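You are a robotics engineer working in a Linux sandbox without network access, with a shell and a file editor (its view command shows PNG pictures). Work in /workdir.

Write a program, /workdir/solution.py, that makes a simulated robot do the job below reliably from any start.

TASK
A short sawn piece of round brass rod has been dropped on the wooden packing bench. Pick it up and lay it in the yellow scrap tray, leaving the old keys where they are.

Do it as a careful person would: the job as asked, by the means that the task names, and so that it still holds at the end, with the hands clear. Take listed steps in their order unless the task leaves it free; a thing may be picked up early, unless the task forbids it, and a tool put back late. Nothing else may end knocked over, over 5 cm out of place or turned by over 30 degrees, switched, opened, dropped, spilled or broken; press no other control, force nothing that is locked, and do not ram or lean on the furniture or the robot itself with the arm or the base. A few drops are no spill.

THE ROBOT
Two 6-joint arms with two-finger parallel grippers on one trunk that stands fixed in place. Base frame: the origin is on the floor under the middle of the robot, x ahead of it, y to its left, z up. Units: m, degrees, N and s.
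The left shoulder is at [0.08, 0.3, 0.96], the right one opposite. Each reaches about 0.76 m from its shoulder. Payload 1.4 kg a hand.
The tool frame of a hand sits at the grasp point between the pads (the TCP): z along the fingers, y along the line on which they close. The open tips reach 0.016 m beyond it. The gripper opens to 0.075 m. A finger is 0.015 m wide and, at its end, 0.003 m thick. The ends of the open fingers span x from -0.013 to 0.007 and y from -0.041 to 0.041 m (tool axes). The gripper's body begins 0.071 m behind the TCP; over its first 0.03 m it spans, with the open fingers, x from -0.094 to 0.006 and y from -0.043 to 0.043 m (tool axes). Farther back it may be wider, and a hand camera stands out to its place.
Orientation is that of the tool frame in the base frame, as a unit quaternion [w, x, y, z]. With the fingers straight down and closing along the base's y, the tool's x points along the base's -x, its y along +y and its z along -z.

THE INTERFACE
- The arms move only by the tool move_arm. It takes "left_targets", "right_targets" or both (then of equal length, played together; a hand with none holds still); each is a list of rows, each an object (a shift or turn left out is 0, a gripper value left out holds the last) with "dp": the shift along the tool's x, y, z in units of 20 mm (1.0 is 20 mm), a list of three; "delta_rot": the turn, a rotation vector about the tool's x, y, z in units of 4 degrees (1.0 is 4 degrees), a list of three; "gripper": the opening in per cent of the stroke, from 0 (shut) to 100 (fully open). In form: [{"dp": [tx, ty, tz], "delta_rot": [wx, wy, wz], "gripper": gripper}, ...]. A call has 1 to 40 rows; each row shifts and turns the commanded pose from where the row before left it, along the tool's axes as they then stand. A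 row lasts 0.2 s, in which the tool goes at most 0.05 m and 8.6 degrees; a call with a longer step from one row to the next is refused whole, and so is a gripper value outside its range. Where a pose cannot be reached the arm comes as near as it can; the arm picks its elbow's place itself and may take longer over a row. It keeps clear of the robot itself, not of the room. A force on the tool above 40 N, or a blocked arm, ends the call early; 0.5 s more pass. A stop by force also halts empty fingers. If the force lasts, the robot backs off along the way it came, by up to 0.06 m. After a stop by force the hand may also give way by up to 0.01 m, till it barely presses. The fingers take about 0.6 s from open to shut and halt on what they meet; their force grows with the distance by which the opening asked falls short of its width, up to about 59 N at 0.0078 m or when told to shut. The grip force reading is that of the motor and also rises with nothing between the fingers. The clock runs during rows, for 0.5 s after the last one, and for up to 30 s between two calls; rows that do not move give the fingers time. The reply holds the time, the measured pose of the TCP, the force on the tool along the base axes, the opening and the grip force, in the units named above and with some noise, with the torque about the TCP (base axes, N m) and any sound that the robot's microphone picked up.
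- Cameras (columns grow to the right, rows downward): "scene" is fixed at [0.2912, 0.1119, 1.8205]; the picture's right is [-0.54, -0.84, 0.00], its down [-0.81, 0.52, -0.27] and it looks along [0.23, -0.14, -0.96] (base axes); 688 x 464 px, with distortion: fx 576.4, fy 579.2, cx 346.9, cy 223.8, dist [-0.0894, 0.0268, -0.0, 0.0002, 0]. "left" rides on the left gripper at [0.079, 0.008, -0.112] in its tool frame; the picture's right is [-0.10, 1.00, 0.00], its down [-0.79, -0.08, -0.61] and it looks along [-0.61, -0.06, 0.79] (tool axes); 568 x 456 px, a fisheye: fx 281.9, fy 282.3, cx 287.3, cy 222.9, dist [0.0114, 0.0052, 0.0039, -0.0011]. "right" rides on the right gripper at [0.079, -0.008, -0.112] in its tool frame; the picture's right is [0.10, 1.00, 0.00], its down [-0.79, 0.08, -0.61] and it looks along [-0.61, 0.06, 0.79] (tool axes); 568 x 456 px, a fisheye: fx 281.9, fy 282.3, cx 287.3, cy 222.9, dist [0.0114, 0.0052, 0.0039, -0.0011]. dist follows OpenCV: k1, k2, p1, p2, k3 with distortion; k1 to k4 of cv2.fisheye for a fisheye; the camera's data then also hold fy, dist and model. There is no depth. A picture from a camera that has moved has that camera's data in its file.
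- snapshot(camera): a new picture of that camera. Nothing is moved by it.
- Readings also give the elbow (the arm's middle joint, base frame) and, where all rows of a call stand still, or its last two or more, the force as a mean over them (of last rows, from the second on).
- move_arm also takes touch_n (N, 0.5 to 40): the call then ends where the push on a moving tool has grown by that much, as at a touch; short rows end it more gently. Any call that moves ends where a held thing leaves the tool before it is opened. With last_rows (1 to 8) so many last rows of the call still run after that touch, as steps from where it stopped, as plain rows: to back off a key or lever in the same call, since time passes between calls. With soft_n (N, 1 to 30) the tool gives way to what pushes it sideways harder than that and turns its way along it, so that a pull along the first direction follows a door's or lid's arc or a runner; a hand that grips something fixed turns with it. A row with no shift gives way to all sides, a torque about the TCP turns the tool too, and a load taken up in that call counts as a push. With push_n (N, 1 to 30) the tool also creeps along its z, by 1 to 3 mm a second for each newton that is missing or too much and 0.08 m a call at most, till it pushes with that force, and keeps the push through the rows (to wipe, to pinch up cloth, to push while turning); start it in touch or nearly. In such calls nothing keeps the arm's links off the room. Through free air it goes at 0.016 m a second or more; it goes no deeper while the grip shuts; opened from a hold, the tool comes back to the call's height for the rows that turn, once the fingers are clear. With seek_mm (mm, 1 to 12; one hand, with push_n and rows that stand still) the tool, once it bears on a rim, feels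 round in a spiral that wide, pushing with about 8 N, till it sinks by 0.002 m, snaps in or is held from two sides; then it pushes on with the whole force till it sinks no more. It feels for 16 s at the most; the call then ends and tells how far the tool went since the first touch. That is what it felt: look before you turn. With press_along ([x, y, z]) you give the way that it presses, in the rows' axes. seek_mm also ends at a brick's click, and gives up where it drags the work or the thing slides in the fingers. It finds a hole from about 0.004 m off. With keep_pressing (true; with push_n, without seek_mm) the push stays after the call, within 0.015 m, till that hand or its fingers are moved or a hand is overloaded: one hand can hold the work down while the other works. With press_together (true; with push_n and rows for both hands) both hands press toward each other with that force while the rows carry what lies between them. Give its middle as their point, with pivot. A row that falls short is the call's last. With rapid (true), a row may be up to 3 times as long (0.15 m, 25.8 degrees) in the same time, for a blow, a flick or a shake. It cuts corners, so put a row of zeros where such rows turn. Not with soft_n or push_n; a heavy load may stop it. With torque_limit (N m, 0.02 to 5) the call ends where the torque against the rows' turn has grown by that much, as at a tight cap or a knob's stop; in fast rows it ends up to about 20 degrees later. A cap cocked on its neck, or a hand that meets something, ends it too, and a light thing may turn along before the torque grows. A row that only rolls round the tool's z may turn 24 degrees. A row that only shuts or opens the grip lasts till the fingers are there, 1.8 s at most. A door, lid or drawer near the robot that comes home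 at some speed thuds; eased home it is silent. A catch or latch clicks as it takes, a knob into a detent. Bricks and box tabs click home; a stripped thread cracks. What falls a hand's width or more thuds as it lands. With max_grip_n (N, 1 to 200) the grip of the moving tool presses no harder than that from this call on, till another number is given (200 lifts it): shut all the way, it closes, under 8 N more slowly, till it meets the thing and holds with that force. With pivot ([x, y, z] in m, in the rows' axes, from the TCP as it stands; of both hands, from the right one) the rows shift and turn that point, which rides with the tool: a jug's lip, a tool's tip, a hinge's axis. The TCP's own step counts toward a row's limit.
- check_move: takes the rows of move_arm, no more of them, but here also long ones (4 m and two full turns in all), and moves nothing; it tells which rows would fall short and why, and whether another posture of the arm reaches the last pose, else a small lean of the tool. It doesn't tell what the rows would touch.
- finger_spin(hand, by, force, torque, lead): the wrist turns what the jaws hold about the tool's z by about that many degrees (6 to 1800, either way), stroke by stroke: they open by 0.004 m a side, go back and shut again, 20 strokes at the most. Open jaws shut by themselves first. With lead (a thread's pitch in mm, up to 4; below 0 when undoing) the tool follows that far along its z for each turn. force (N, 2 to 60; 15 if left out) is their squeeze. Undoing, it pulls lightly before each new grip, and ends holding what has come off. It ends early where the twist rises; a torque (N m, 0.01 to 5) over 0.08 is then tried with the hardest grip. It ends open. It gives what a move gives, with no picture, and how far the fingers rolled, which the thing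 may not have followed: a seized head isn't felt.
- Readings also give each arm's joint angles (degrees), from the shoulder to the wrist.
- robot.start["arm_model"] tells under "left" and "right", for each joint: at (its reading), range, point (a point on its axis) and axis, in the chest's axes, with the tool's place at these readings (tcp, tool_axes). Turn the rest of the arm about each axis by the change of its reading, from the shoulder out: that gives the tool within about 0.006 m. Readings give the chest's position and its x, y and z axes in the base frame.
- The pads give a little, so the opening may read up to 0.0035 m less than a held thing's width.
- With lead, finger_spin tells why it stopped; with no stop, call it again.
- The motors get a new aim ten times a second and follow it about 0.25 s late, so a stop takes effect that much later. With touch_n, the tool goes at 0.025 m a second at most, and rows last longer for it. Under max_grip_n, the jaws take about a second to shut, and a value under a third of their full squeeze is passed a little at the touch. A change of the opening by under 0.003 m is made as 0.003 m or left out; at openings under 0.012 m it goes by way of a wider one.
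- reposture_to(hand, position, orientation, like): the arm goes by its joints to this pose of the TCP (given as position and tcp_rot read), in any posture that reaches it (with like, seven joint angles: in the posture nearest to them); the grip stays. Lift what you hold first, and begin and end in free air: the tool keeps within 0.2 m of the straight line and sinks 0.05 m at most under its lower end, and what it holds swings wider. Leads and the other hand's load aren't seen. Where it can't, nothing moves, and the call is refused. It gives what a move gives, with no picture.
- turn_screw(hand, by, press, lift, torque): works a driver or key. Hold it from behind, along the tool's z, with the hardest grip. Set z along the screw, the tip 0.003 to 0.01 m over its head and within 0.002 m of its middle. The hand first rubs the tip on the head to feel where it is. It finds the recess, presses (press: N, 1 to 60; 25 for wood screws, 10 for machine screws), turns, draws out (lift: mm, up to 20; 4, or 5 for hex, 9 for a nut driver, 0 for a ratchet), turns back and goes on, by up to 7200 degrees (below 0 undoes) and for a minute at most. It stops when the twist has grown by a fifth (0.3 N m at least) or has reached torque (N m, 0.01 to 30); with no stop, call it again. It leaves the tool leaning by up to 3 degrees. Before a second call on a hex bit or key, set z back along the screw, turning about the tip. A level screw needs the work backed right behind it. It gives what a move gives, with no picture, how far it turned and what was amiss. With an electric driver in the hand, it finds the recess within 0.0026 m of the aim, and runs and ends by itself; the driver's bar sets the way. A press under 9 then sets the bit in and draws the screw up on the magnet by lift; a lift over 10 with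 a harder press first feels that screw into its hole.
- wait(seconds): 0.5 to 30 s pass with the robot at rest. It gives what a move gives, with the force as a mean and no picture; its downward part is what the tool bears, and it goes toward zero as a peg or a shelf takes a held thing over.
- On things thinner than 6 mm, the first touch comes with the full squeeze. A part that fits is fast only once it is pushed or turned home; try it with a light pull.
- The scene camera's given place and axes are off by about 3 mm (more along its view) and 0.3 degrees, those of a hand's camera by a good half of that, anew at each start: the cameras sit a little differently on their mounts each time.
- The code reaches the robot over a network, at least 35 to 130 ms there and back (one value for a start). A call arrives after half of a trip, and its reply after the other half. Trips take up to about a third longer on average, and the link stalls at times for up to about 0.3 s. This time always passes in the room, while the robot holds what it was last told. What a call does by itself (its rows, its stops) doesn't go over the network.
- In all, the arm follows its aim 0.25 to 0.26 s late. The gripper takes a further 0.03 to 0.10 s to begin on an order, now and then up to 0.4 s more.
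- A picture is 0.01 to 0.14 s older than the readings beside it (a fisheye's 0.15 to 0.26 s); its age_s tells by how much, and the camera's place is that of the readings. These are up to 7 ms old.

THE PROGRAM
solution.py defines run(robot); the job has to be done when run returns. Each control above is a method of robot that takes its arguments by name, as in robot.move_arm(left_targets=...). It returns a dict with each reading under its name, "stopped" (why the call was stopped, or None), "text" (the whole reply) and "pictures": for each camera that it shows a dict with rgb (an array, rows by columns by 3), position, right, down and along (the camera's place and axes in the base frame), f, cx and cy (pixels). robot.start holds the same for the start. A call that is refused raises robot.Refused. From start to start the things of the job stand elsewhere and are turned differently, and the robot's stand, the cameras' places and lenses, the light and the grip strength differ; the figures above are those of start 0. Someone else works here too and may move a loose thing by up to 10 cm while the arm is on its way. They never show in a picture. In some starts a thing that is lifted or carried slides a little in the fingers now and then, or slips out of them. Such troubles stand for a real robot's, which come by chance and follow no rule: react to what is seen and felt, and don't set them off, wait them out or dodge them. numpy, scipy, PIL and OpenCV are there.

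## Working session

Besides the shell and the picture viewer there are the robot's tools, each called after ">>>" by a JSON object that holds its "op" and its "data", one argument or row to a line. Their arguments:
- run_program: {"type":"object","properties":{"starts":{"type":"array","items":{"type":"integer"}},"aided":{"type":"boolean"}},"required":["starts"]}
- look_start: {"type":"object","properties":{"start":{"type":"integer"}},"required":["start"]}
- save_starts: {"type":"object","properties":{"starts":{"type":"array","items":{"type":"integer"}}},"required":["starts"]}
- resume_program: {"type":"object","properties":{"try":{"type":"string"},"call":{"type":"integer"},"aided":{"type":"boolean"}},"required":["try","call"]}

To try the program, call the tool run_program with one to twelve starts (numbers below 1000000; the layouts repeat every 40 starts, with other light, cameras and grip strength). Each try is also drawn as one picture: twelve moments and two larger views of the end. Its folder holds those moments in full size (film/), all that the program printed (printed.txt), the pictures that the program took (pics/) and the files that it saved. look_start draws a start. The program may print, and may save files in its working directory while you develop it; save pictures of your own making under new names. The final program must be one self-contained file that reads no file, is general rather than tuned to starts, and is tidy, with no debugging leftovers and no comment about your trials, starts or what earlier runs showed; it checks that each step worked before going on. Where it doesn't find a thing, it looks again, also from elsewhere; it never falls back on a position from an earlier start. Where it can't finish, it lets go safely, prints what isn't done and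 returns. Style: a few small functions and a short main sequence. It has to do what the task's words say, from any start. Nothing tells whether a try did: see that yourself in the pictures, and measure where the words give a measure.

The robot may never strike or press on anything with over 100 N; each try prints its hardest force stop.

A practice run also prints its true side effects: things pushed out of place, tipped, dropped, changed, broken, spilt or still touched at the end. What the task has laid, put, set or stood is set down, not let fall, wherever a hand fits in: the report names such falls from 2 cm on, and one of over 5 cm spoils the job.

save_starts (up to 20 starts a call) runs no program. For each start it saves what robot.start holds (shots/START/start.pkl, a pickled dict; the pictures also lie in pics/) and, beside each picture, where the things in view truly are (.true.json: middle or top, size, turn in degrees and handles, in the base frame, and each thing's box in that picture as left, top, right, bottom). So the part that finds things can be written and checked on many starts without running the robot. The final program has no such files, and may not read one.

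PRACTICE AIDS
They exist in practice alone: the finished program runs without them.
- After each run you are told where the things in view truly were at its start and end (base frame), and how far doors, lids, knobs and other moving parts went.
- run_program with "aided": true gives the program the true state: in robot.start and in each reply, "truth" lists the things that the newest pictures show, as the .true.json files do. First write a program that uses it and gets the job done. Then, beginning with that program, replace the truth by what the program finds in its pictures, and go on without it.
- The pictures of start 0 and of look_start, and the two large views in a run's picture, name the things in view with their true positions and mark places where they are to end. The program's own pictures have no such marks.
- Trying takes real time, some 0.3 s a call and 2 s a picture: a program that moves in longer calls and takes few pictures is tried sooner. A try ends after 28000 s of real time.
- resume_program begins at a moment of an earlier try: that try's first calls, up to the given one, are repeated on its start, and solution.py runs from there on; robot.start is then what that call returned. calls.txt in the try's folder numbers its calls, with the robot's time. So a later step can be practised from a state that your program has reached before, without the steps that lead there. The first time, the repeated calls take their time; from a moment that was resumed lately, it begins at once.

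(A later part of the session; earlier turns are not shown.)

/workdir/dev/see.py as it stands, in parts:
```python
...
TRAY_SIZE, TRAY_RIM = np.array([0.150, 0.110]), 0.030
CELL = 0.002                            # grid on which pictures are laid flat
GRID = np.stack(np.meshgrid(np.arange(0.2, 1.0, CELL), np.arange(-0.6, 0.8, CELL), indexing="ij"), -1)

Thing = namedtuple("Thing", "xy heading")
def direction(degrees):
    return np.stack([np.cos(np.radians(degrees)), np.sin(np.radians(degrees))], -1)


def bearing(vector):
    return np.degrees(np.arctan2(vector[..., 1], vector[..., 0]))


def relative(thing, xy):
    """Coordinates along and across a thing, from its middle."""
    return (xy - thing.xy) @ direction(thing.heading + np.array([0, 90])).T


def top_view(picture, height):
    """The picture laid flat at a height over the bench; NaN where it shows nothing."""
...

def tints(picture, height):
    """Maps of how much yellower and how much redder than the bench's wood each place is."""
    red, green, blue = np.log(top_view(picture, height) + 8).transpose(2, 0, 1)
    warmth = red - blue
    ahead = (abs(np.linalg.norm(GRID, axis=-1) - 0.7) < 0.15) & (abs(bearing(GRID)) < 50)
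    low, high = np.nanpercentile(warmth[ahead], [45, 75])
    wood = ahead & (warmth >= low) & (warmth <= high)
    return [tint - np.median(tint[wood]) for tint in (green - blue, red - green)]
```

View /workdir/pics/a.png

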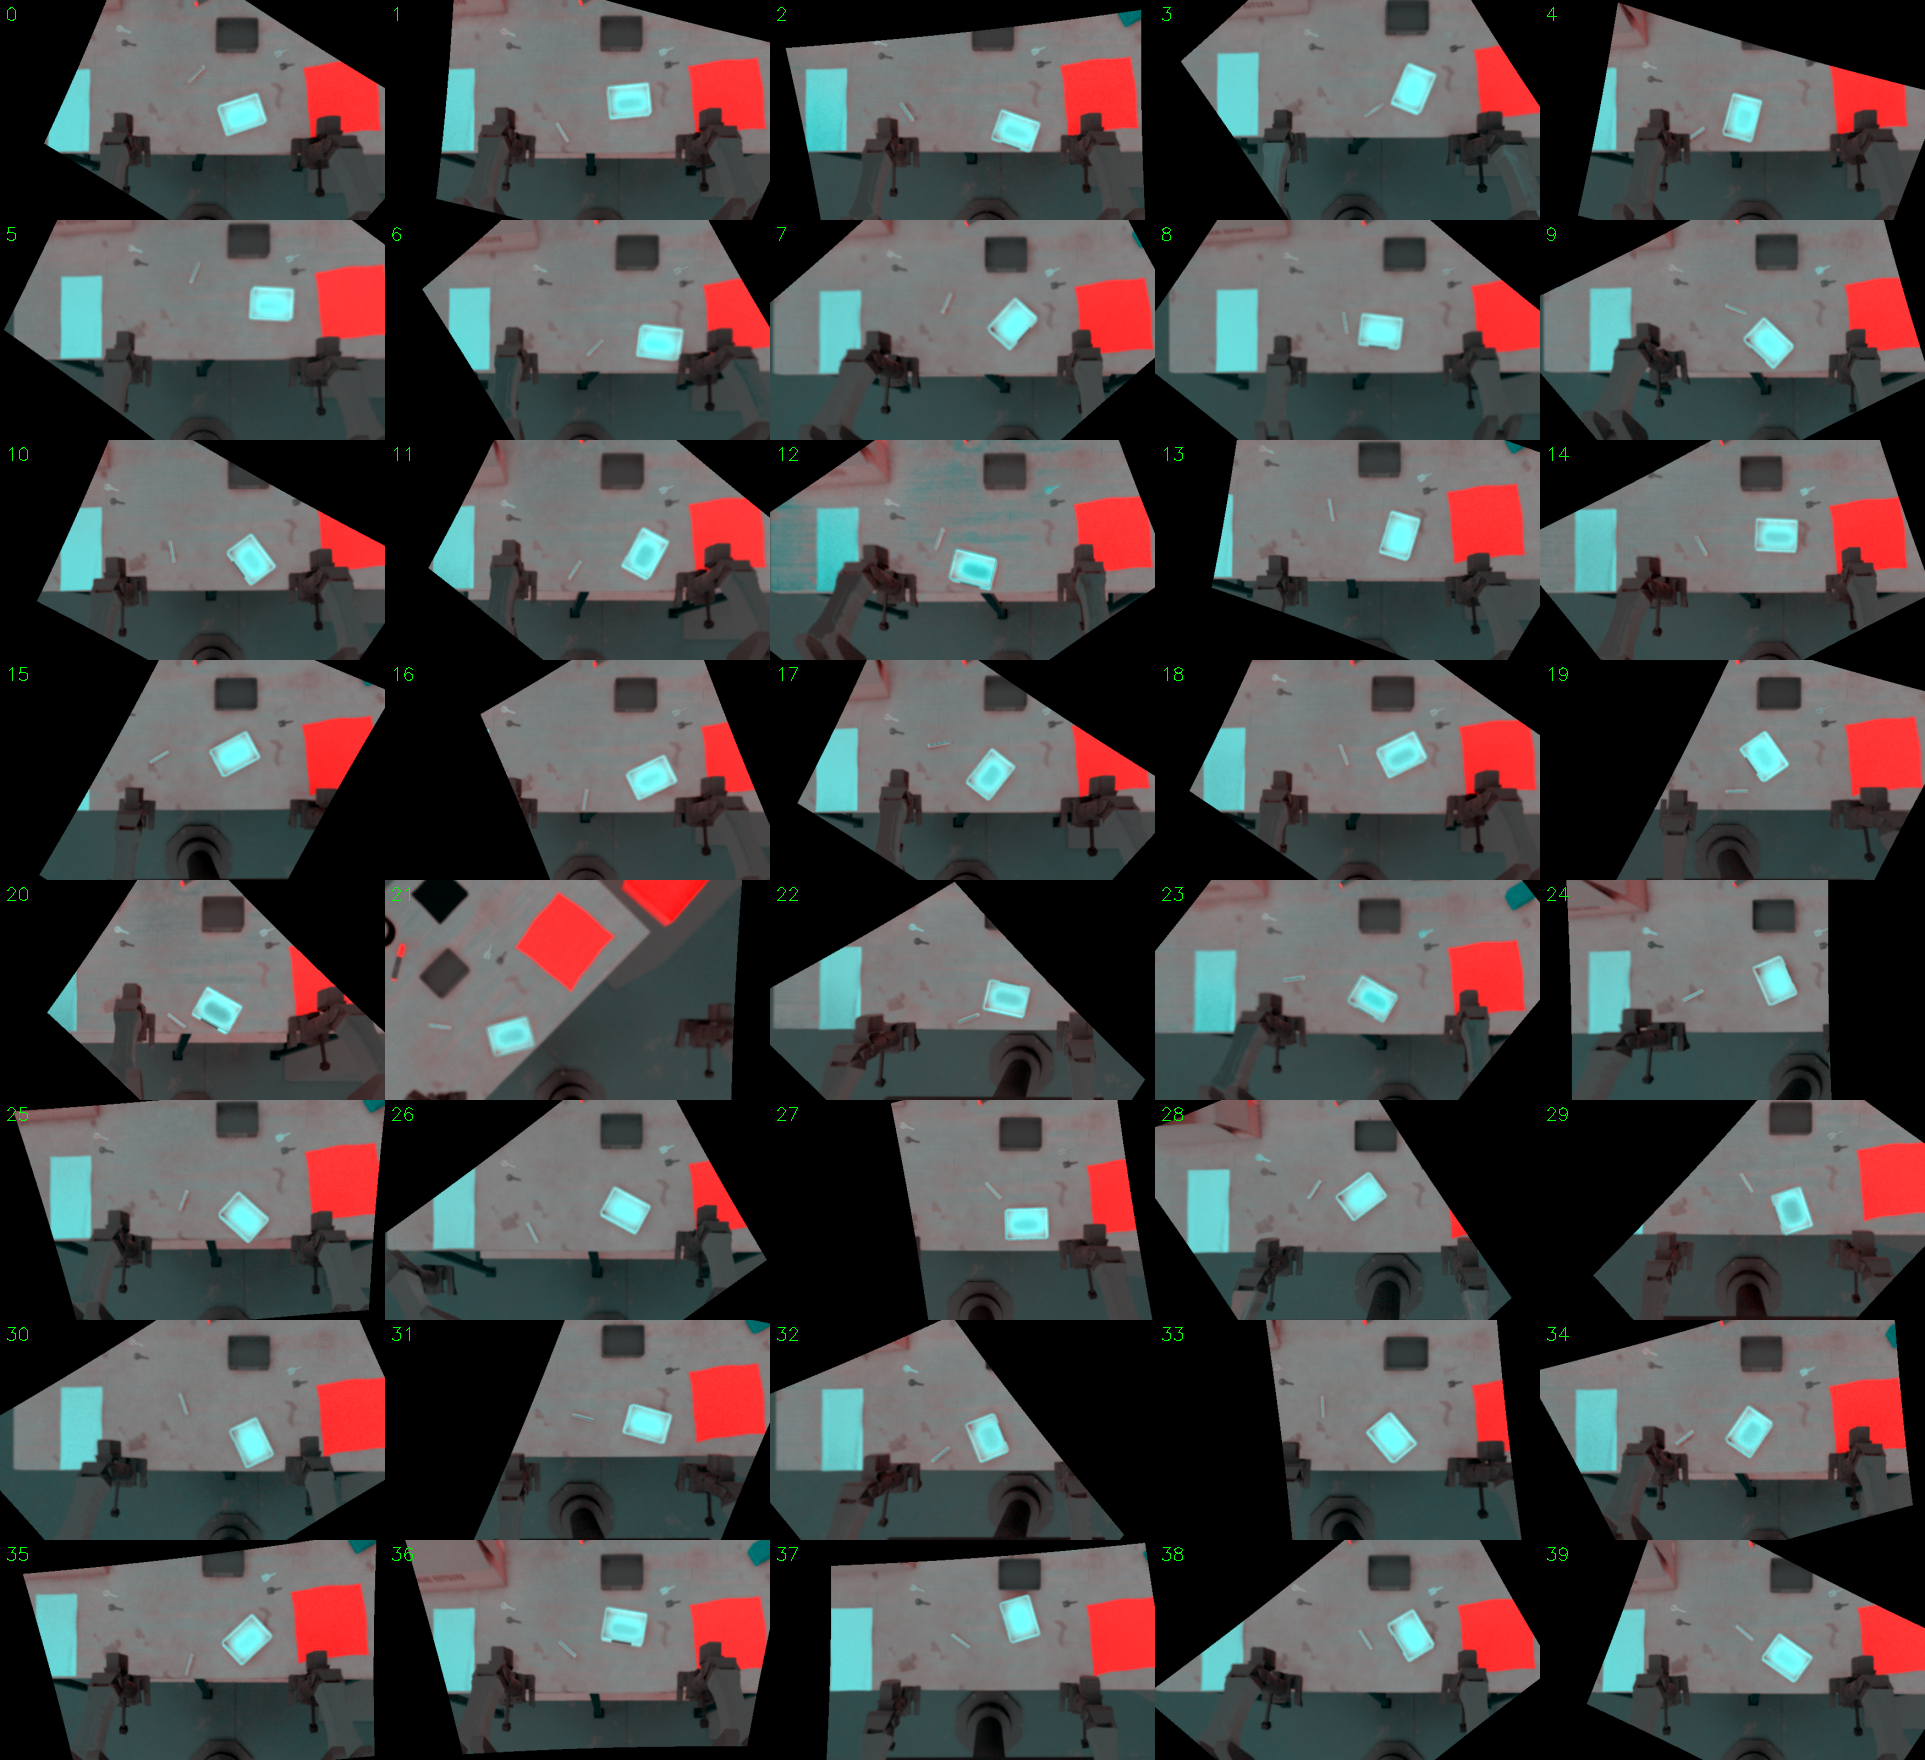

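```bash
cd /workdir && sed -i 's/np.arange(0.2, 1.0, CELL), np.arange(-0.6, 0.8, CELL)/np.arange(0.15, 0.95, CELL), np.arange(-0.8, 0.8, CELL)/' dev/see.py && cat >> dev/see.py <<'E'


def shifted(image, offset):
    """The map's value at every place plus an offset (m)."""
    return np.roll(image, tuple(-np.round(offset / CELL).astype(int)), (0, 1))


def find_bar(tint, allowed):
    """The rod-sized ridge that stands out most over its whole length, and by how much."""
    smooth = cv2.GaussianBlur(tint, (0, 0), 0.002 / CELL)
    best, best_score = None, 0.0
    for heading in np.arange(0, 180, 5):
        along, across = direction(heading), direction(heading + 90)
        ridge = smooth - np.maximum(shifted(smooth, 0.013 * across), shifted(smooth, -0.013 * across))
        piece = sum(shifted(ridge, step * along) for step in (-0.007, 0, 0.007)) / 3
        pieces = [shifted(piece, step * along) for step in (-0.03, -0.01, 0.01, 0.03)]
        score = np.where(allowed, np.nan_to_num(np.min(pieces, 0)), 0)
        if score.max() > best_score:
            best, best_score = Thing(GRID.reshape(-1, 2)[score.argmax()], heading), score.max()
    return best, best_score


def find_tray(yellow):
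    """The yellow patch that has the tray's outline, or None."""
    outlines = cv2.findContours(np.uint8(yellow > 0.22), cv2.RETR_EXTERNAL, cv2.CHAIN_APPROX_NONE)[0]
    filled = cv2.drawContours(np.zeros(yellow.shape, np.uint8), outlines, -1, 1, cv2.FILLED)
    solid = cv2.morphologyEx(filled, cv2.MORPH_OPEN, cv2.getStructuringElement(cv2.MORPH_ELLIPSE, (9, 9)))
    best, best_misfit = None, 0.02
    for outline in cv2.findContours(solid, cv2.RETR_EXTERNAL, cv2.CHAIN_APPROX_NONE)[0]:
        middle, size, angle = cv2.minAreaRect(outline[:, 0, ::-1].copy())
        misfit = abs(np.sort(size)[::-1] * CELL - TRAY_SIZE - 0.004).max()
        if misfit < best_misfit and cv2.contourArea(outline) > 0.8 * size[0] * size[1]:
            best = Thing(GRID[0, 0] + np.array(middle) * CELL, angle + 90 * (size[1] > size[0]))
            best_misfit = misfit
    find_tray.m=best_misfit
    return best
E
cat > dev/t2.py <<'E'
import pickle,json,numpy as np,cv2,time
from see import *
np.set_printoptions(precision=1,suppress=True)
for i in range(40):
    d=pickle.load(open(f'shots/{i}/start.pkl','rb')); p=d['pictures']['scene']
    t=json.load(open(f'shots/{i}/pics/000_scene.true.json'))['things']
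    r=[x for x in t if x['name']=='plug follower'][0]; y=[x for x in t if x['name']=='brass scrap tray' and 'centre' in x][0]
    t0=time.time()
    Y,R=tints(p,.006)
    rod=Thing(np.array(r['centre'][:2]),r['yaw']); tr=Thing(np.array(y['centre'][:2]),y['yaw'])
    T=find_tray(tints(p,.015)[0])
    al=~(abs(relative(T or tr,GRID))<TRAY_SIZE/2+.008).all(-1)
    b,s=find_bar(Y,al); t1=time.time()
    b2,s2=find_bar(Y,al&(np.linalg.norm(GRID-rod.xy,axis=-1)>.05))
    b3,s3=find_bar(-Y,(abs(relative(T or tr,GRID))<TRAY_SIZE/2).all(-1))
    print(i,'rod',(b.xy-rod.xy)*1e3,(b.heading-rod.heading+90)%180-90,'%.3f 2nd %.3f'%(s,s2),b2.xy*100,'| tray',T and ((T.xy-tr.xy)*1e3,round((T.heading-tr.heading+90)%180-90,1)),'%.1f'%(find_tray.m*1e3),'in %.3f'%s3,b3 and relative(T or tr,b3.xy)*1e3,'%.1fs'%(t1-t0))
E
python3 dev/t2.py
```

```text
0 rod [ 207. -107.] -40.0 0.209 2nd 0.209 [94.  -2.2] | tray (array([-2.9, -0.3]), -0.6) 2.8 in 0.064 [-36.  -42.7] 0.2s
1 rod [ 430. -177.] 59.0 0.207 2nd 0.207 [94.6 -2.6] | tray (array([1.2, 1.1]), -0.3) 6.2 in 0.082 [-30.5 -43. ] 0.1s
2 rod [ 0. -3.] 0.0 0.125 2nd 0.064 [49.6 53.2] | tray (array([ 1.8, -2.3]), -0.1) 1.9 in 0.050 [ 27.1 -40.6] 0.1s
3 rod [ 6. -2.] 2.0 0.100 2nd 0.031 [61.8 -4.2] | tray (array([ 7.7, -5.3]), 0.4) 10.3 in 0.069 [59.4 -8.1] 0.1s
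4 rod [ 9. -6.] -1.0 0.087 2nd 0.063 [48.4 53.2] | tray (array([6.8, 1.2]), 0.5) 2.6 in 0.067 [-61.5  -6.5] 0.1s
5 rod [-10.   9.] -2.0 0.105 2nd 0.026 [89.2 30.4] | tray (array([-0.4,  6.9]), 0.3) 5.4 in 0.055 [ -1.9 -42.6] 0.1s
6 rod [ 419. -122.] -44.0 0.167 2nd 0.167 [94.8 -8.2] | tray (array([ 5.5, -4.6]), 0.2) 4.5 in 0.054 [-28.4 -43.2] 0.1s
7 rod [ 241. -179.] -61.0 0.200 2nd 0.200 [94.2 -2.2] | tray (array([-1.6, -0.9]), 0.1) 2.9 in 0.045 [ 59.6 -14.9] 0.1s
8 rod [ 317. -175.] 80.0 0.191 2nd 0.191 [94.2 -7.2] | tray (array([0.7, 2.3]), 0.2) 2.6 in 0.039 [ 33.8 -40.6] 0.1s
9 rod [4. 2.] 0.0 0.132 2nd 0.095 [94.6 -1.8] | tray (array([ 5.9, -2.4]), -0.1) 2.3 in 0.033 [ 63.8 -14.9] 0.1s
10 rod [8. 7.] 0.0 0.143 2nd 0.044 [51.6 30.2] | tray (array([8.3, 3.2]), 0.9) 3.6 in 0.055 [-22.2 -42.4] 0.1s
11 rod [6. 3.] -3.0 0.133 2nd 0.053 [44.2 27.6] | tray (array([ 6.6, -0.9]), -0.9) 10.3 in 0.061 [-63.  -12.9] 0.2s
12 rod [9. 4.] 0.0 0.127 2nd 0.055 [94.8 -9.6] | tray (array([4.5, 4.7]), -0.3) 3.5 in 0.051 [ 34.5 -41.2] 0.1s
13 rod [ 3. -3.] -1.0 0.163 2nd 0.039 [57.8 52.8] | tray (array([ 1.4, -6.5]), -0.5) 6.2 in 0.051 [-60.9 -21.7] 0.1s
14 rod [ 332. -178.] 61.0 0.213 2nd 0.213 [94.6  3.2] | tray (array([1.3, 2.1]), 0.6) 4.9 in 0.058 [-33.3 -44.1] 0.1s
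15 rod [ 295. -240.] -31.0 0.175 2nd 0.175 [94.  -2.2] | tray (array([2.3, 2.1]), -0.0) 2.8 in 0.026 [-61.1   6.7] 0.1s
16 rod [ 450. -144.] -76.0 0.217 2nd 0.217 [94.  -7.4] | tray (array([0.5, 1.3]), -0.3) 5.6 in 0.053 [-63.2   5.5] 0.1s
17 rod [ 1. 11.] -1.0 0.075 2nd 0.039 [ 51.2 -48.6] | tray (array([2. , 5.2]), 0.1) 3.9 in 0.054 [-64.    7.5] 0.1s
18 rod [ 290. -141.] 74.0 0.205 2nd 0.205 [94.4 -2.8] | tray (array([ 0.2, -2.4]), 0.6) 5.2 in 0.034 [8.9 5.8] 0.1s
19 rod [ 424. -127.] -2.0 0.227 2nd 0.227 [94.2 -3.8] | tray (array([ 2.5, -6.5]), 0.2) 4.6 in 0.048 [ 13.2 -43. ] 0.1s
20 rod [ 460. -134.] 38.0 0.225 2nd 0.225 [94.6  2.2] | tray (array([0.1, 0.3]), -1.3) 5.8 in 0.031 [4.5 1.6] 0.1s
21 rod [-3.  5.] 2.0 0.133 2nd 0.087 [94.2 16.4] | tray (array([-1.1,  4.7]), 0.4) 5.0 in 0.019 [-5.5  1.5] 0.1s
22 rod [ 6. -2.] -1.0 0.155 2nd 0.087 [54.  47.8] | tray (array([1.5, 0.6]), -0.5) 1.9 in 0.056 [36.3 41.3] 0.1s
23 rod [ 293. -341.] -9.0 0.176 2nd 0.176 [93.8 -3.6] | tray (array([-4.7, -8. ]), 0.3) 2.4 in 0.022 [-12.5  -2.2] 0.1s
24 rod [-6.  2.] 3.0 0.179 2nd 0.172 [93.8 -1.4] | tray (array([-4.4,  5.3]), 0.3) 0.9 in 0.083 [24.7 41.2] 0.1s
25 rod [ 5. -3.] 1.0 0.128 2nd 0.050 [ 86.8 -23. ] | tray (array([ 1.9, -3.2]), 0.2) 3.7 in 0.054 [61.8 -1.2] 0.1s
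26 rod [10.  3.] 3.0 0.157 2nd 0.050 [ 94.8 -10.2] | tray (array([8.7, 1.5]), -0.6) 5.7 in 0.102 [38.6 36.7] 0.1s
27 rod [275. -61.] 46.0 0.190 2nd 0.190 [94.4 -7.6] | tray (array([2.2, 0.5]), -0.3) 1.7 in 0.020 [6.6 4. ] 0.1s
28 rod [-6.  7.] -3.0 0.166 2nd 0.105 [93.8  3. ] | tray (array([-6.2,  6.6]), -0.1) 1.2 in 0.074 [62.4  9.2] 0.1s
29 rod [8. 3.] -2.0 0.157 2nd 0.031 [ 37.  -36.8] | tray (array([6.7, 0.9]), 0.1) 3.9 in 0.010 [-9.2 -3.2] 0.1s
30 rod [-148. -496.] -14.0 0.187 2nd 0.187 [ 54. -37.] | tray (array([5.1, 4.5]), -1.1) 1.8 in 0.011 [60.8 -9. ] 0.1s
31 rod [ 2. -3.] 0.0 0.122 2nd 0.021 [40. 26.] | tray (array([ 0.9, -4.7]), 0.5) 3.7 in 0.023 [-35.2 -39. ] 0.1s
32 rod [ 0. -5.] 1.0 0.133 2nd 0.083 [50.6 47.4] | tray (array([-0.8, -3.8]), 0.4) 2.4 in 0.037 [-27.2  43.7] 0.1s
33 rod [ 264. -258.] -89.0 0.172 2nd 0.172 [94.4 -7.2] | tray (array([ 1.2, -0.7]), -0.0) 4.7 in 0.068 [-33.7 -41.3] 0.1s
34 rod [3. 1.] -3.0 0.155 2nd 0.084 [49.6 53. ] | tray (array([2.4, 2.5]), 0.3) 1.2 in 0.060 [ 29.4 -43.5] 0.1s
35 rod [1. 1.] 0.0 0.111 2nd 0.054 [55.2 53.4] | tray (array([ 3.6, -1.8]), 0.3) 3.1 in 0.048 [-63.7 -12. ] 0.1s
36 rod [ 0. -2.] 3.0 0.117 2nd 0.041 [ 82.  -22.8] | tray (array([ 3.4, -2.5]), -0.1) 9.3 in 0.061 [-28.4 -46.6] 0.1s
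37 rod [3. 6.] 1.0 0.158 2nd 0.069 [ 93.8 -16.2] | tray (array([0.5, 2.3]), 0.4) 1.2 in 0.021 [-61.2  -4.2] 0.1s
38 rod [314. -41.] 57.0 0.171 2nd 0.171 [94.8 -1.4] | tray (array([3.5, 5.4]), -0.2) 4.0 in 0.031 [ 63.6 -17.3] 0.1s
39 rod [-3.  0.] 0.0 0.181 2nd 0.044 [51.2 29.4] | tray (array([-3.7, -1.5]), -0.5) 4.3 in 0.053 [-37. -42.] 0.1s
```

```bash
cd /workdir && python3 - <<'E'
s=open('dev/see.py').read()
s=s.replace("smooth = cv2.GaussianBlur(tint, (0, 0), 0.002 / CELL)","smooth = cv2.GaussianBlur(np.fmax(tint, -0.02), (0, 0), 0.002 / CELL)").replace("np.nan_to_num(np.min(pieces, 0))","np.min(pieces, 0)")
open('dev/see.py','w').write(s)
s=open('dev/t2.py').read()
s=s.replace("find_bar(-Y,","find_bar(np.percentile(Y[(abs(relative(T or tr,GRID))<TRAY_SIZE/2-.01).all(-1)],40)-Y,")
open('dev/t2.py','w').write(s)
E
python3 dev/t2.py
```

```text
0 rod [-3. -3.] 0.0 0.083 2nd 0.034 [88.8 35. ] | tray (array([-2.9, -0.3]), -0.6) 2.8 in 0.064 [-36.  -42.7] 0.1s
1 rod [2. 3.] -1.0 0.135 2nd 0.058 [52.  48.4] | tray (array([1.2, 1.1]), -0.3) 6.2 in 0.027 [ 33.5 -45.4] 0.1s
2 rod [ 2. -1.] 0.0 0.122 2nd 0.064 [49.6 53.2] | tray (array([ 1.8, -2.3]), -0.1) 1.9 in 0.022 [-5.1  3.3] 0.1s
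3 rod [ 6. -2.] 2.0 0.096 2nd 0.032 [61.8 -4.2] | tray (array([ 7.7, -5.3]), 0.4) 10.3 in 0.069 [59.4 -8.1] 0.1s
4 rod [11. -6.] -1.0 0.079 2nd 0.063 [48.4 53.2] | tray (array([6.8, 1.2]), 0.5) 2.6 in 0.027 [-62.6   5.6] 0.1s
5 rod [-10.   9.] -2.0 0.097 2nd 0.027 [89.2 30.4] | tray (array([-0.4,  6.9]), 0.3) 5.4 in 0.042 [ -5.9 -42.8] 0.1s
6 rod [ 3. -2.] 1.0 0.100 2nd 0.022 [82.2 23.2] | tray (array([ 5.5, -4.6]), 0.2) 4.5 in 0.049 [-32.4 -43.7] 0.1s
7 rod [-5.  1.] -1.0 0.114 2nd 0.037 [ 81.4 -23. ] | tray (array([-1.6, -0.9]), 0.1) 2.9 in 0.045 [ 59.6 -14.9] 0.1s
8 rod [1. 5.] 0.0 0.107 2nd 0.018 [86.4 30.2] | tray (array([0.7, 2.3]), 0.2) 2.6 in 0.034 [ 33.8 -40.6] 0.1s
9 rod [4. 2.] 0.0 0.132 2nd 0.051 [ 82.2 -23. ] | tray (array([ 5.9, -2.4]), -0.1) 2.3 in 0.033 [ 63.8 -14.9] 0.1s
10 rod [8. 7.] 0.0 0.134 2nd 0.026 [82.4 39.2] | tray (array([8.3, 3.2]), 0.9) 3.6 in 0.033 [ 27.8 -42.4] 0.1s
11 rod [10.  1.] -3.0 0.116 2nd 0.048 [48.8 48.6] | tray (array([ 6.6, -0.9]), -0.9) 10.3 in 0.009 [-8.1  3.6] 0.1s
12 rod [9. 4.] 0.0 0.127 2nd 0.043 [ 82.4 -22.8] | tray (array([4.5, 4.7]), -0.3) 3.5 in 0.025 [64.4 -4.7] 0.1s
13 rod [ 3. -3.] -1.0 0.156 2nd 0.110 [76.8 52.8] | tray (array([ 1.4, -6.5]), -0.5) 6.2 in 0.050 [60.  -0.5] 0.1s
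14 rod [-92. 322.] -34.0 0.104 2nd 0.104 [52.2 53.2] | tray (array([1.3, 2.1]), 0.6) 4.9 in 0.025 [-67.2 -45.5] 0.1s
15 rod [1. 2.] -1.0 0.156 2nd 0.094 [48.8 48.6] | tray (array([2.3, 2.1]), -0.0) 2.8 in 0.017 [-60.1   8.5] 0.1s
16 rod [0. 0.] -1.0 0.106 2nd 0.024 [81.4 34.8] | tray (array([0.5, 1.3]), -0.3) 5.6 in 0.052 [-64.3  17.1] 0.1s
17 rod [ 1. 11.] -1.0 0.054 2nd 0.027 [49.  49.2] | tray (array([2. , 5.2]), 0.1) 3.9 in 0.009 [2.5 3.4] 0.1s
18 rod [ 2. -1.] -1.0 0.139 2nd 0.051 [52.4 48.2] | tray (array([ 0.2, -2.4]), 0.6) 5.2 in 0.032 [4.5 5.8] 0.1s
19 rod [ 4. -5.] -2.0 0.127 2nd 0.010 [ 94.6 -22.8] | tray (array([ 2.5, -6.5]), 0.2) 4.6 in 0.014 [-1.3 -1. ] 0.1s
20 rod [2. 2.] 3.0 0.165 2nd 0.058 [51.8 52.6] | tray (array([0.1, 0.3]), -1.3) 5.8 in 0.031 [4.5 1.6] 0.1s
21 rod [-3.  7.] 2.0 0.120 2nd 0.018 [73.6 42.2] | tray (array([-1.1,  4.7]), 0.4) 5.0 in 0.019 [-5.5  1.5] 0.1s
22 rod [ 6. -2.] -1.0 0.131 2nd 0.087 [54.  47.8] | tray (array([1.5, 0.6]), -0.5) 1.9 in 0.033 [62.8 14.4] 0.1s
23 rod [ -3. -11.] 1.0 0.087 2nd 0.072 [50.2 52. ] | tray (array([-4.7, -8. ]), 0.3) 2.4 in 0.015 [-8.1 -2. ] 0.1s
24 rod [-6.  4.] 3.0 0.172 2nd 0.068 [81.  39.8] | tray (array([-4.4,  5.3]), 0.3) 0.9 in 0.083 [24.7 41.2] 0.1s
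25 rod [ 5. -3.] 1.0 0.127 2nd 0.050 [ 86.8 -23. ] | tray (array([ 1.9, -3.2]), 0.2) 3.7 in 0.054 [61.8 -1.2] 0.1s
26 rod [10.  3.] 3.0 0.157 2nd 0.038 [ 82.4 -22.6] | tray (array([8.7, 1.5]), -0.6) 5.7 in 0.101 [38.6 36.7] 0.1s
27 rod [1. 3.] -4.0 0.147 2nd 0.015 [46.2 -9.8] | tray (array([2.2, 0.5]), -0.3) 1.7 in 0.020 [6.6 4. ] 0.1s
28 rod [-6.  7.] -3.0 0.163 2nd 0.064 [49.8 54.2] | tray (array([-6.2,  6.6]), -0.1) 1.2 in 0.074 [62.4  9.2] 0.1s
29 rod [8. 3.] -2.0 0.157 2nd 0.029 [52.8 44. ] | tray (array([6.7, 0.9]), 0.1) 3.9 in 0.010 [-9.2 -3.2] 0.1s
30 rod [6. 8.] 1.0 0.145 2nd 0.023 [91.4 30.2] | tray (array([5.1, 4.5]), -1.1) 1.8 in 0.011 [60.8 -9. ] 0.1s
31 rod [ 2. -3.] 0.0 0.113 2nd 0.014 [ 51.4 -16.2] | tray (array([ 0.9, -4.7]), 0.5) 3.7 in 0.021 [-35.2 -39. ] 0.1s
32 rod [ 0. -5.] 1.0 0.123 2nd 0.083 [50.6 47.4] | tray (array([-0.8, -3.8]), 0.4) 2.4 in 0.037 [-27.2  43.7] 0.1s
33 rod [2. 4.] 1.0 0.119 2nd 0.013 [ 94.4 -22.2] | tray (array([ 1.2, -0.7]), -0.0) 4.7 in 0.046 [-37.8 -43.1] 0.1s
34 rod [3. 1.] -3.0 0.152 2nd 0.084 [49.6 53. ] | tray (array([2.4, 2.5]), 0.3) 1.2 in 0.046 [ 29.4 -43.5] 0.1s
35 rod [3. 1.] 0.0 0.106 2nd 0.054 [55.2 53.4] | tray (array([ 3.6, -1.8]), 0.3) 3.1 in 0.047 [ 59.5 -15.3] 0.1s
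36 rod [0. 0.] 3.0 0.107 2nd 0.041 [ 82.  -22.8] | tray (array([ 3.4, -2.5]), -0.1) 9.3 in 0.020 [-6.4  5.5] 0.1s
37 rod [3. 6.] 1.0 0.154 2nd 0.020 [49.6 44.2] | tray (array([0.5, 2.3]), 0.4) 1.2 in 0.021 [-61.2  -4.2] 0.1s
38 rod [2. 7.] -3.0 0.155 2nd 0.044 [ 81.8 -22.2] | tray (array([3.5, 5.4]), -0.2) 4.0 in 0.031 [ 63.6 -17.3] 0.1s
39 rod [-3.  0.] 0.0 0.174 2nd 0.017 [74.6 30. ] | tray (array([-3.7, -1.5]), -0.5) 4.3 in 0.032 [35.3 39.2] 0.1s
```

```bash
cd /workdir && cat > dev/t3.py <<'E'
import pickle,json,numpy as np,cv2,time
from see import *
o=[]
def crop(im,xy):
    i,j=np.round((xy-GRID[0,0])/CELL).astype(int); return cv2.resize(np.nan_to_num(im[i-28:i+28,j-28:j+28]),None,fx=3.3,fy=3.3,interpolation=cv2.INTER_NEAREST)
for i,k in((17,(.81,.36)),(0,None),(4,None),(23,None),(3,None),(5,None),(24,(.81,.398)),(25,(.868,-.23)),(9,(.822,-.23)),(12,(.824,-.228))):
    d=pickle.load(open(f'shots/{i}/start.pkl','rb')); p=d['pictures']['scene']
    t=json.load(open(f'shots/{i}/pics/000_scene.true.json'))['things']
    r=[x for x in t if x['name']=='plug follower'][0]
    xy=np.array(r['centre'][:2]) if i not in(24,25,9,12) else np.array(k)
    Y,R=tints(p,.006); V=top_view(p,.006)
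    o.append(np.vstack([crop(V,xy),crop(np.dstack([100+Y*600]*3),xy)]))
cv2.imwrite('pics/a.png',np.hstack(o)[...,::-1].clip(0,255))
E
python3 dev/t3.py
```

```text
[ WARN:0@0.380] global loadsave.cpp:1063 imwrite_ Unsupported depth image for selected encoder is fallbacked to CV_8U.
```

View /workdir/pics/a.png

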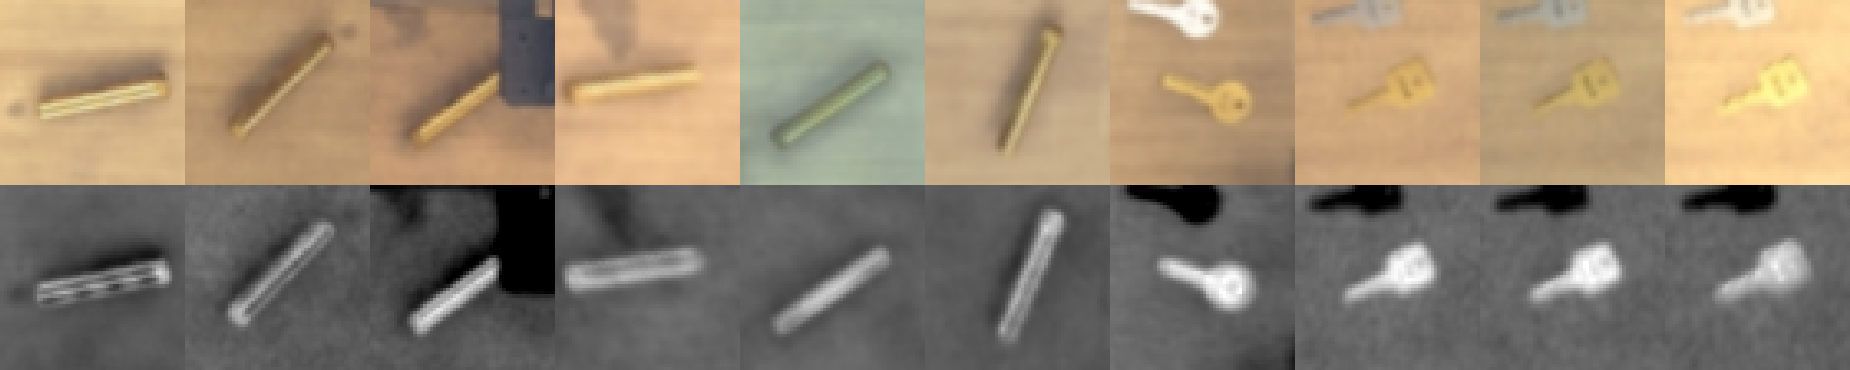

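```bash
cd /workdir && cat > dev/t4.py <<'E'
import pickle,json,numpy as np,cv2,time
from see import *
def fb(tint,allowed,k,ends,span,cap,side):
    t=np.clip(np.nan_to_num(tint),-0.02,cap)
    if k: t=cv2.morphologyEx(t,cv2.MORPH_CLOSE,np.ones((k,k)))
    smooth=cv2.GaussianBlur(t,(0,0),1)
    best,bs=None,0
    for heading in np.arange(0,180,5):
        a,c=direction(heading),direction(heading+90)
        ridge=smooth-np.maximum(shifted(smooth,side*c),shifted(smooth,-side*c))
        piece=sum(shifted(ridge,s*a) for s in(-span,0,span))/3
        sc=np.where(allowed,np.min([shifted(piece,s*a) for s in ends],0),0)
        if sc.max()>bs: best,bs=Thing(GRID.reshape(-1,2)[sc.argmax()],heading),sc.max()
    return best,bs
D=[]
for i in range(40):
    d=pickle.load(open(f'shots/{i}/start.pkl','rb')); p=d['pictures']['scene']
    t=json.load(open(f'shots/{i}/pics/000_scene.true.json'))['things']
    r=[x for x in t if x['name']=='plug follower'][0]
    Y,R=tints(p,.006); big=cv2.dilate(cv2.morphologyEx(np.uint8(Y>.2),cv2.MORPH_OPEN,np.ones((15,15))),np.ones((9,9)))
    D.append((Y,big==0,Thing(np.array(r['centre'][:2]),r['yaw'])))
for cfg in [(0,(-.03,-.01,.01,.03),.007,1,.013),(3,(-.03,-.01,.01,.03),.007,1,.013),(3,np.linspace(-.033,.033,5),.004,1,.013),(5,np.linspace(-.033,.033,5),.004,1,.013),(3,np.linspace(-.034,.034,6),.003,1,.012),(3,np.linspace(-.033,.033,5),.004,.15,.012),(3,np.linspace(-.033,.033,5),.003,.15,.013)]:
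    a=[];b=[]
    for Y,al,rod in D:
        near=np.linalg.norm(GRID-rod.xy,axis=-1)<.05
        a.append(fb(Y,al&near,*cfg)[1]); x=fb(Y,al&~near,*cfg); b.append(x[1])
    a=np.array(a);b=np.array(b)
    print(cfg,[(i,round(float(a[i]),3)) for i in a.argsort()[:4].tolist()],[(i,round(float(b[i]),3)) for i in (-b).argsort()[:4].tolist()])
E
python3 dev/t4.py
```

```text
(0, (-0.03, -0.01, 0.01, 0.03), 0.007, 1, 0.013) [(17, 0.054), (4, 0.079), (0, 0.083), (23, 0.087)] [(13, 0.109), (15, 0.089), (28, 0.074), (24, 0.068)]
(3, (-0.03, -0.01, 0.01, 0.03), 0.007, 1, 0.013) [(17, 0.071), (4, 0.079), (0, 0.085), (23, 0.09)] [(13, 0.11), (15, 0.09), (28, 0.071), (24, 0.069)]
(3, array([-0.033 , -0.0165,  0.    ,  0.0165,  0.033 ]), 0.004, 1, 0.013) [(4, 0.036), (17, 0.074), (0, 0.082), (5, 0.09)] [(13, 0.093), (24, 0.079), (28, 0.067), (20, 0.057)]
(5, array([-0.033 , -0.0165,  0.    ,  0.0165,  0.033 ]), 0.004, 1, 0.013) [(4, 0.034), (17, 0.075), (3, 0.082), (0, 0.083)] [(13, 0.099), (24, 0.061), (20, 0.057), (28, 0.051)]
(3, array([-0.034 , -0.0204, -0.0068,  0.0068,  0.0204,  0.034 ]), 0.003, 1, 0.012) [(4, 0.025), (17, 0.059), (0, 0.078), (5, 0.085)] [(13, 0.087), (24, 0.078), (28, 0.078), (20, 0.057)]
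(3, array([-0.033 , -0.0165,  0.    ,  0.0165,  0.033 ]), 0.004, 0.15, 0.012) [(4, 0.034), (17, 0.074), (0, 0.081), (5, 0.087)] [(13, 0.027), (12, 0.024), (24, 0.024), (6, 0.021)]
(3, array([-0.033 , -0.0165,  0.    ,  0.0165,  0.033 ]), 0.003, 0.15, 0.013) [(4, 0.025), (17, 0.075), (0, 0.082), (5, 0.088)] [(13, 0.026), (12, 0.022), (34, 0.022), (6, 0.021)]
```

```bash
cd /workdir && python3 - <<'E'
s=open('dev/see.py').read()
a=s.index("def tints"); b=s.index("def shifted")
s=s[:a]+'''def yellowness(picture, height, focus=None):
    """Map of how much yellower than the bench's wood each place is; 0 is wood."""
    red, green, blue = np.log(top_view(picture, height) + 8).transpose(2, 0, 1)
    if focus is None:
        sample = (abs(np.linalg.norm(GRID, axis=-1) - 0.7) < 0.15) & (abs(bearing(GRID)) < 50)
    else:
        sample = np.linalg.norm(GRID - focus, axis=-1) < 0.1
    low, high = np.nanpercentile((red - blue)[sample], [45, 75])
    wood = sample & (red - blue >= low) & (red - blue <= high)
    return green - blue - np.median((green - blue)[wood])


'''+s[b:]
s=s.replace("""    smooth = cv2.GaussianBlur(np.fmax(tint, -0.02), (0, 0), 0.002 / CELL)
""","""    no_glints = cv2.morphologyEx(np.clip(np.nan_to_num(tint), -0.02, 0.15), cv2.MORPH_CLOSE, np.ones((3, 3)))
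    smooth = cv2.GaussianBlur(no_glints, (0, 0), 1)
""").replace("(-0.007, 0, 0.007)","(-0.003, 0, 0.003)").replace("(-0.03, -0.01, 0.01, 0.03)","np.linspace(-0.033, 0.033, 5)")
open('dev/see.py','w').write(s)
E
cat > dev/t5.py <<'E'
import pickle,json,numpy as np,cv2,time,glob
from see import *
np.set_printoptions(precision=1,suppress=True)
o=[]
def crop(im,xy):
    i,j=np.round((xy-GRID[0,0])/CELL).astype(int); return cv2.resize(np.nan_to_num(im[i-50:i+50,j-50:j+50])[::-1,::-1],None,fx=1.8,fy=1.8,interpolation=cv2.INTER_NEAREST)
for f in sorted(glob.glob('runs/*/log.pkl')):
    n=0
    for t,cn,r,s in pickle.load(open(f,'rb')):
        if cn=='scene' or t!='hover' or 'truth' not in r: continue
        th=[x for x in r['truth'] if x['name']=='plug follower']
        if not th: continue
        n+=1
        if n>4: break
        xy=np.array(th[0]['centre'][:2]); p=r['pictures'][cn]
        Y=yellowness(p,.006,xy); b,sc=find_bar(Y,np.linalg.norm(GRID-xy,axis=-1)<.12)
        v=Thing(xy,bearing(xy-np.array(p['position'][:2])))
        print(f,'camh %.3f'%(p['position'][2]-.88),b and (relative(v,b.xy)*1e3,(b.heading-th[0]['yaw']+90)%180-90),'%.3f'%sc)
        o.append(np.vstack([crop(top_view(p,.006),xy),crop(np.dstack([100+Y*600]*3),xy)]))
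o+=[o[0]*0]*(-len(o)%10)
cv2.imwrite('pics/a.png',np.vstack([np.hstack(o[i:i+10]) for i in range(0,len(o),10)])[...,::-1].clip(0,255).astype(np.uint8))
E
python3 dev/t5.py
```

```text
Traceback (most recent call last):
  File "/workdir/dev/t5.py", line 9, in <module>
    for t,cn,r,s in pickle.load(open(f,'rb')):
        ^^^^^^^^
ValueError: too many values to unpack (expected 4)
```

View /workdir/pics/a.png

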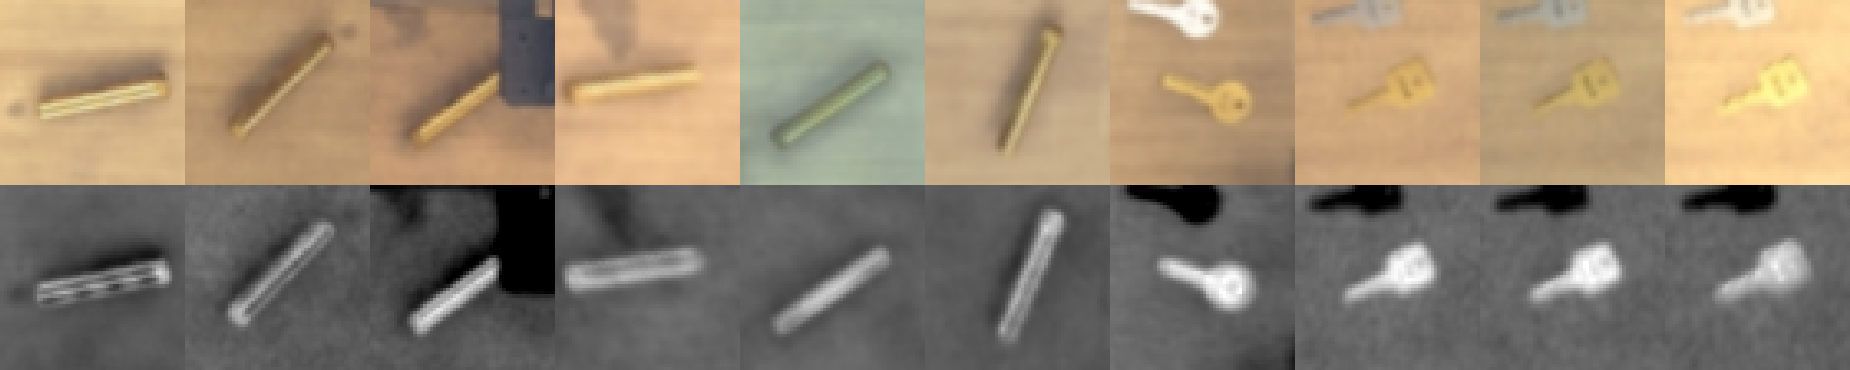

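```bash
cd /workdir && sed -i "s#glob.glob('runs/\*/log.pkl')#glob.glob('runs/00[4-7]*/log.pkl')#; s#t!='hover'#'hover' not in str(t)#" dev/t5.py && python3 dev/t5.py
```

```text
runs/005_start11/log.pkl camh 0.155 (array([-9.8, 19.6]), np.float64(0.0)) 0.142
runs/005_start11/log.pkl camh 0.154 (array([ 6.2, -5.5]), np.float64(0.0)) 0.139
runs/005_start11/log.pkl camh 0.123 (array([ 22.7, -16.8]), np.float64(2.0)) 0.156
runs/005_start11/log.pkl camh 0.131 (array([ 19.8, -16.1]), np.float64(-1.0)) 0.088
runs/006_start5/log.pkl camh 0.129 (array([119.8,  -2.5]), np.float64(-2.0)) 0.105
runs/006_start5/log.pkl camh 0.103 (array([107.8,   2.2]), np.float64(-2.0)) 0.109
```

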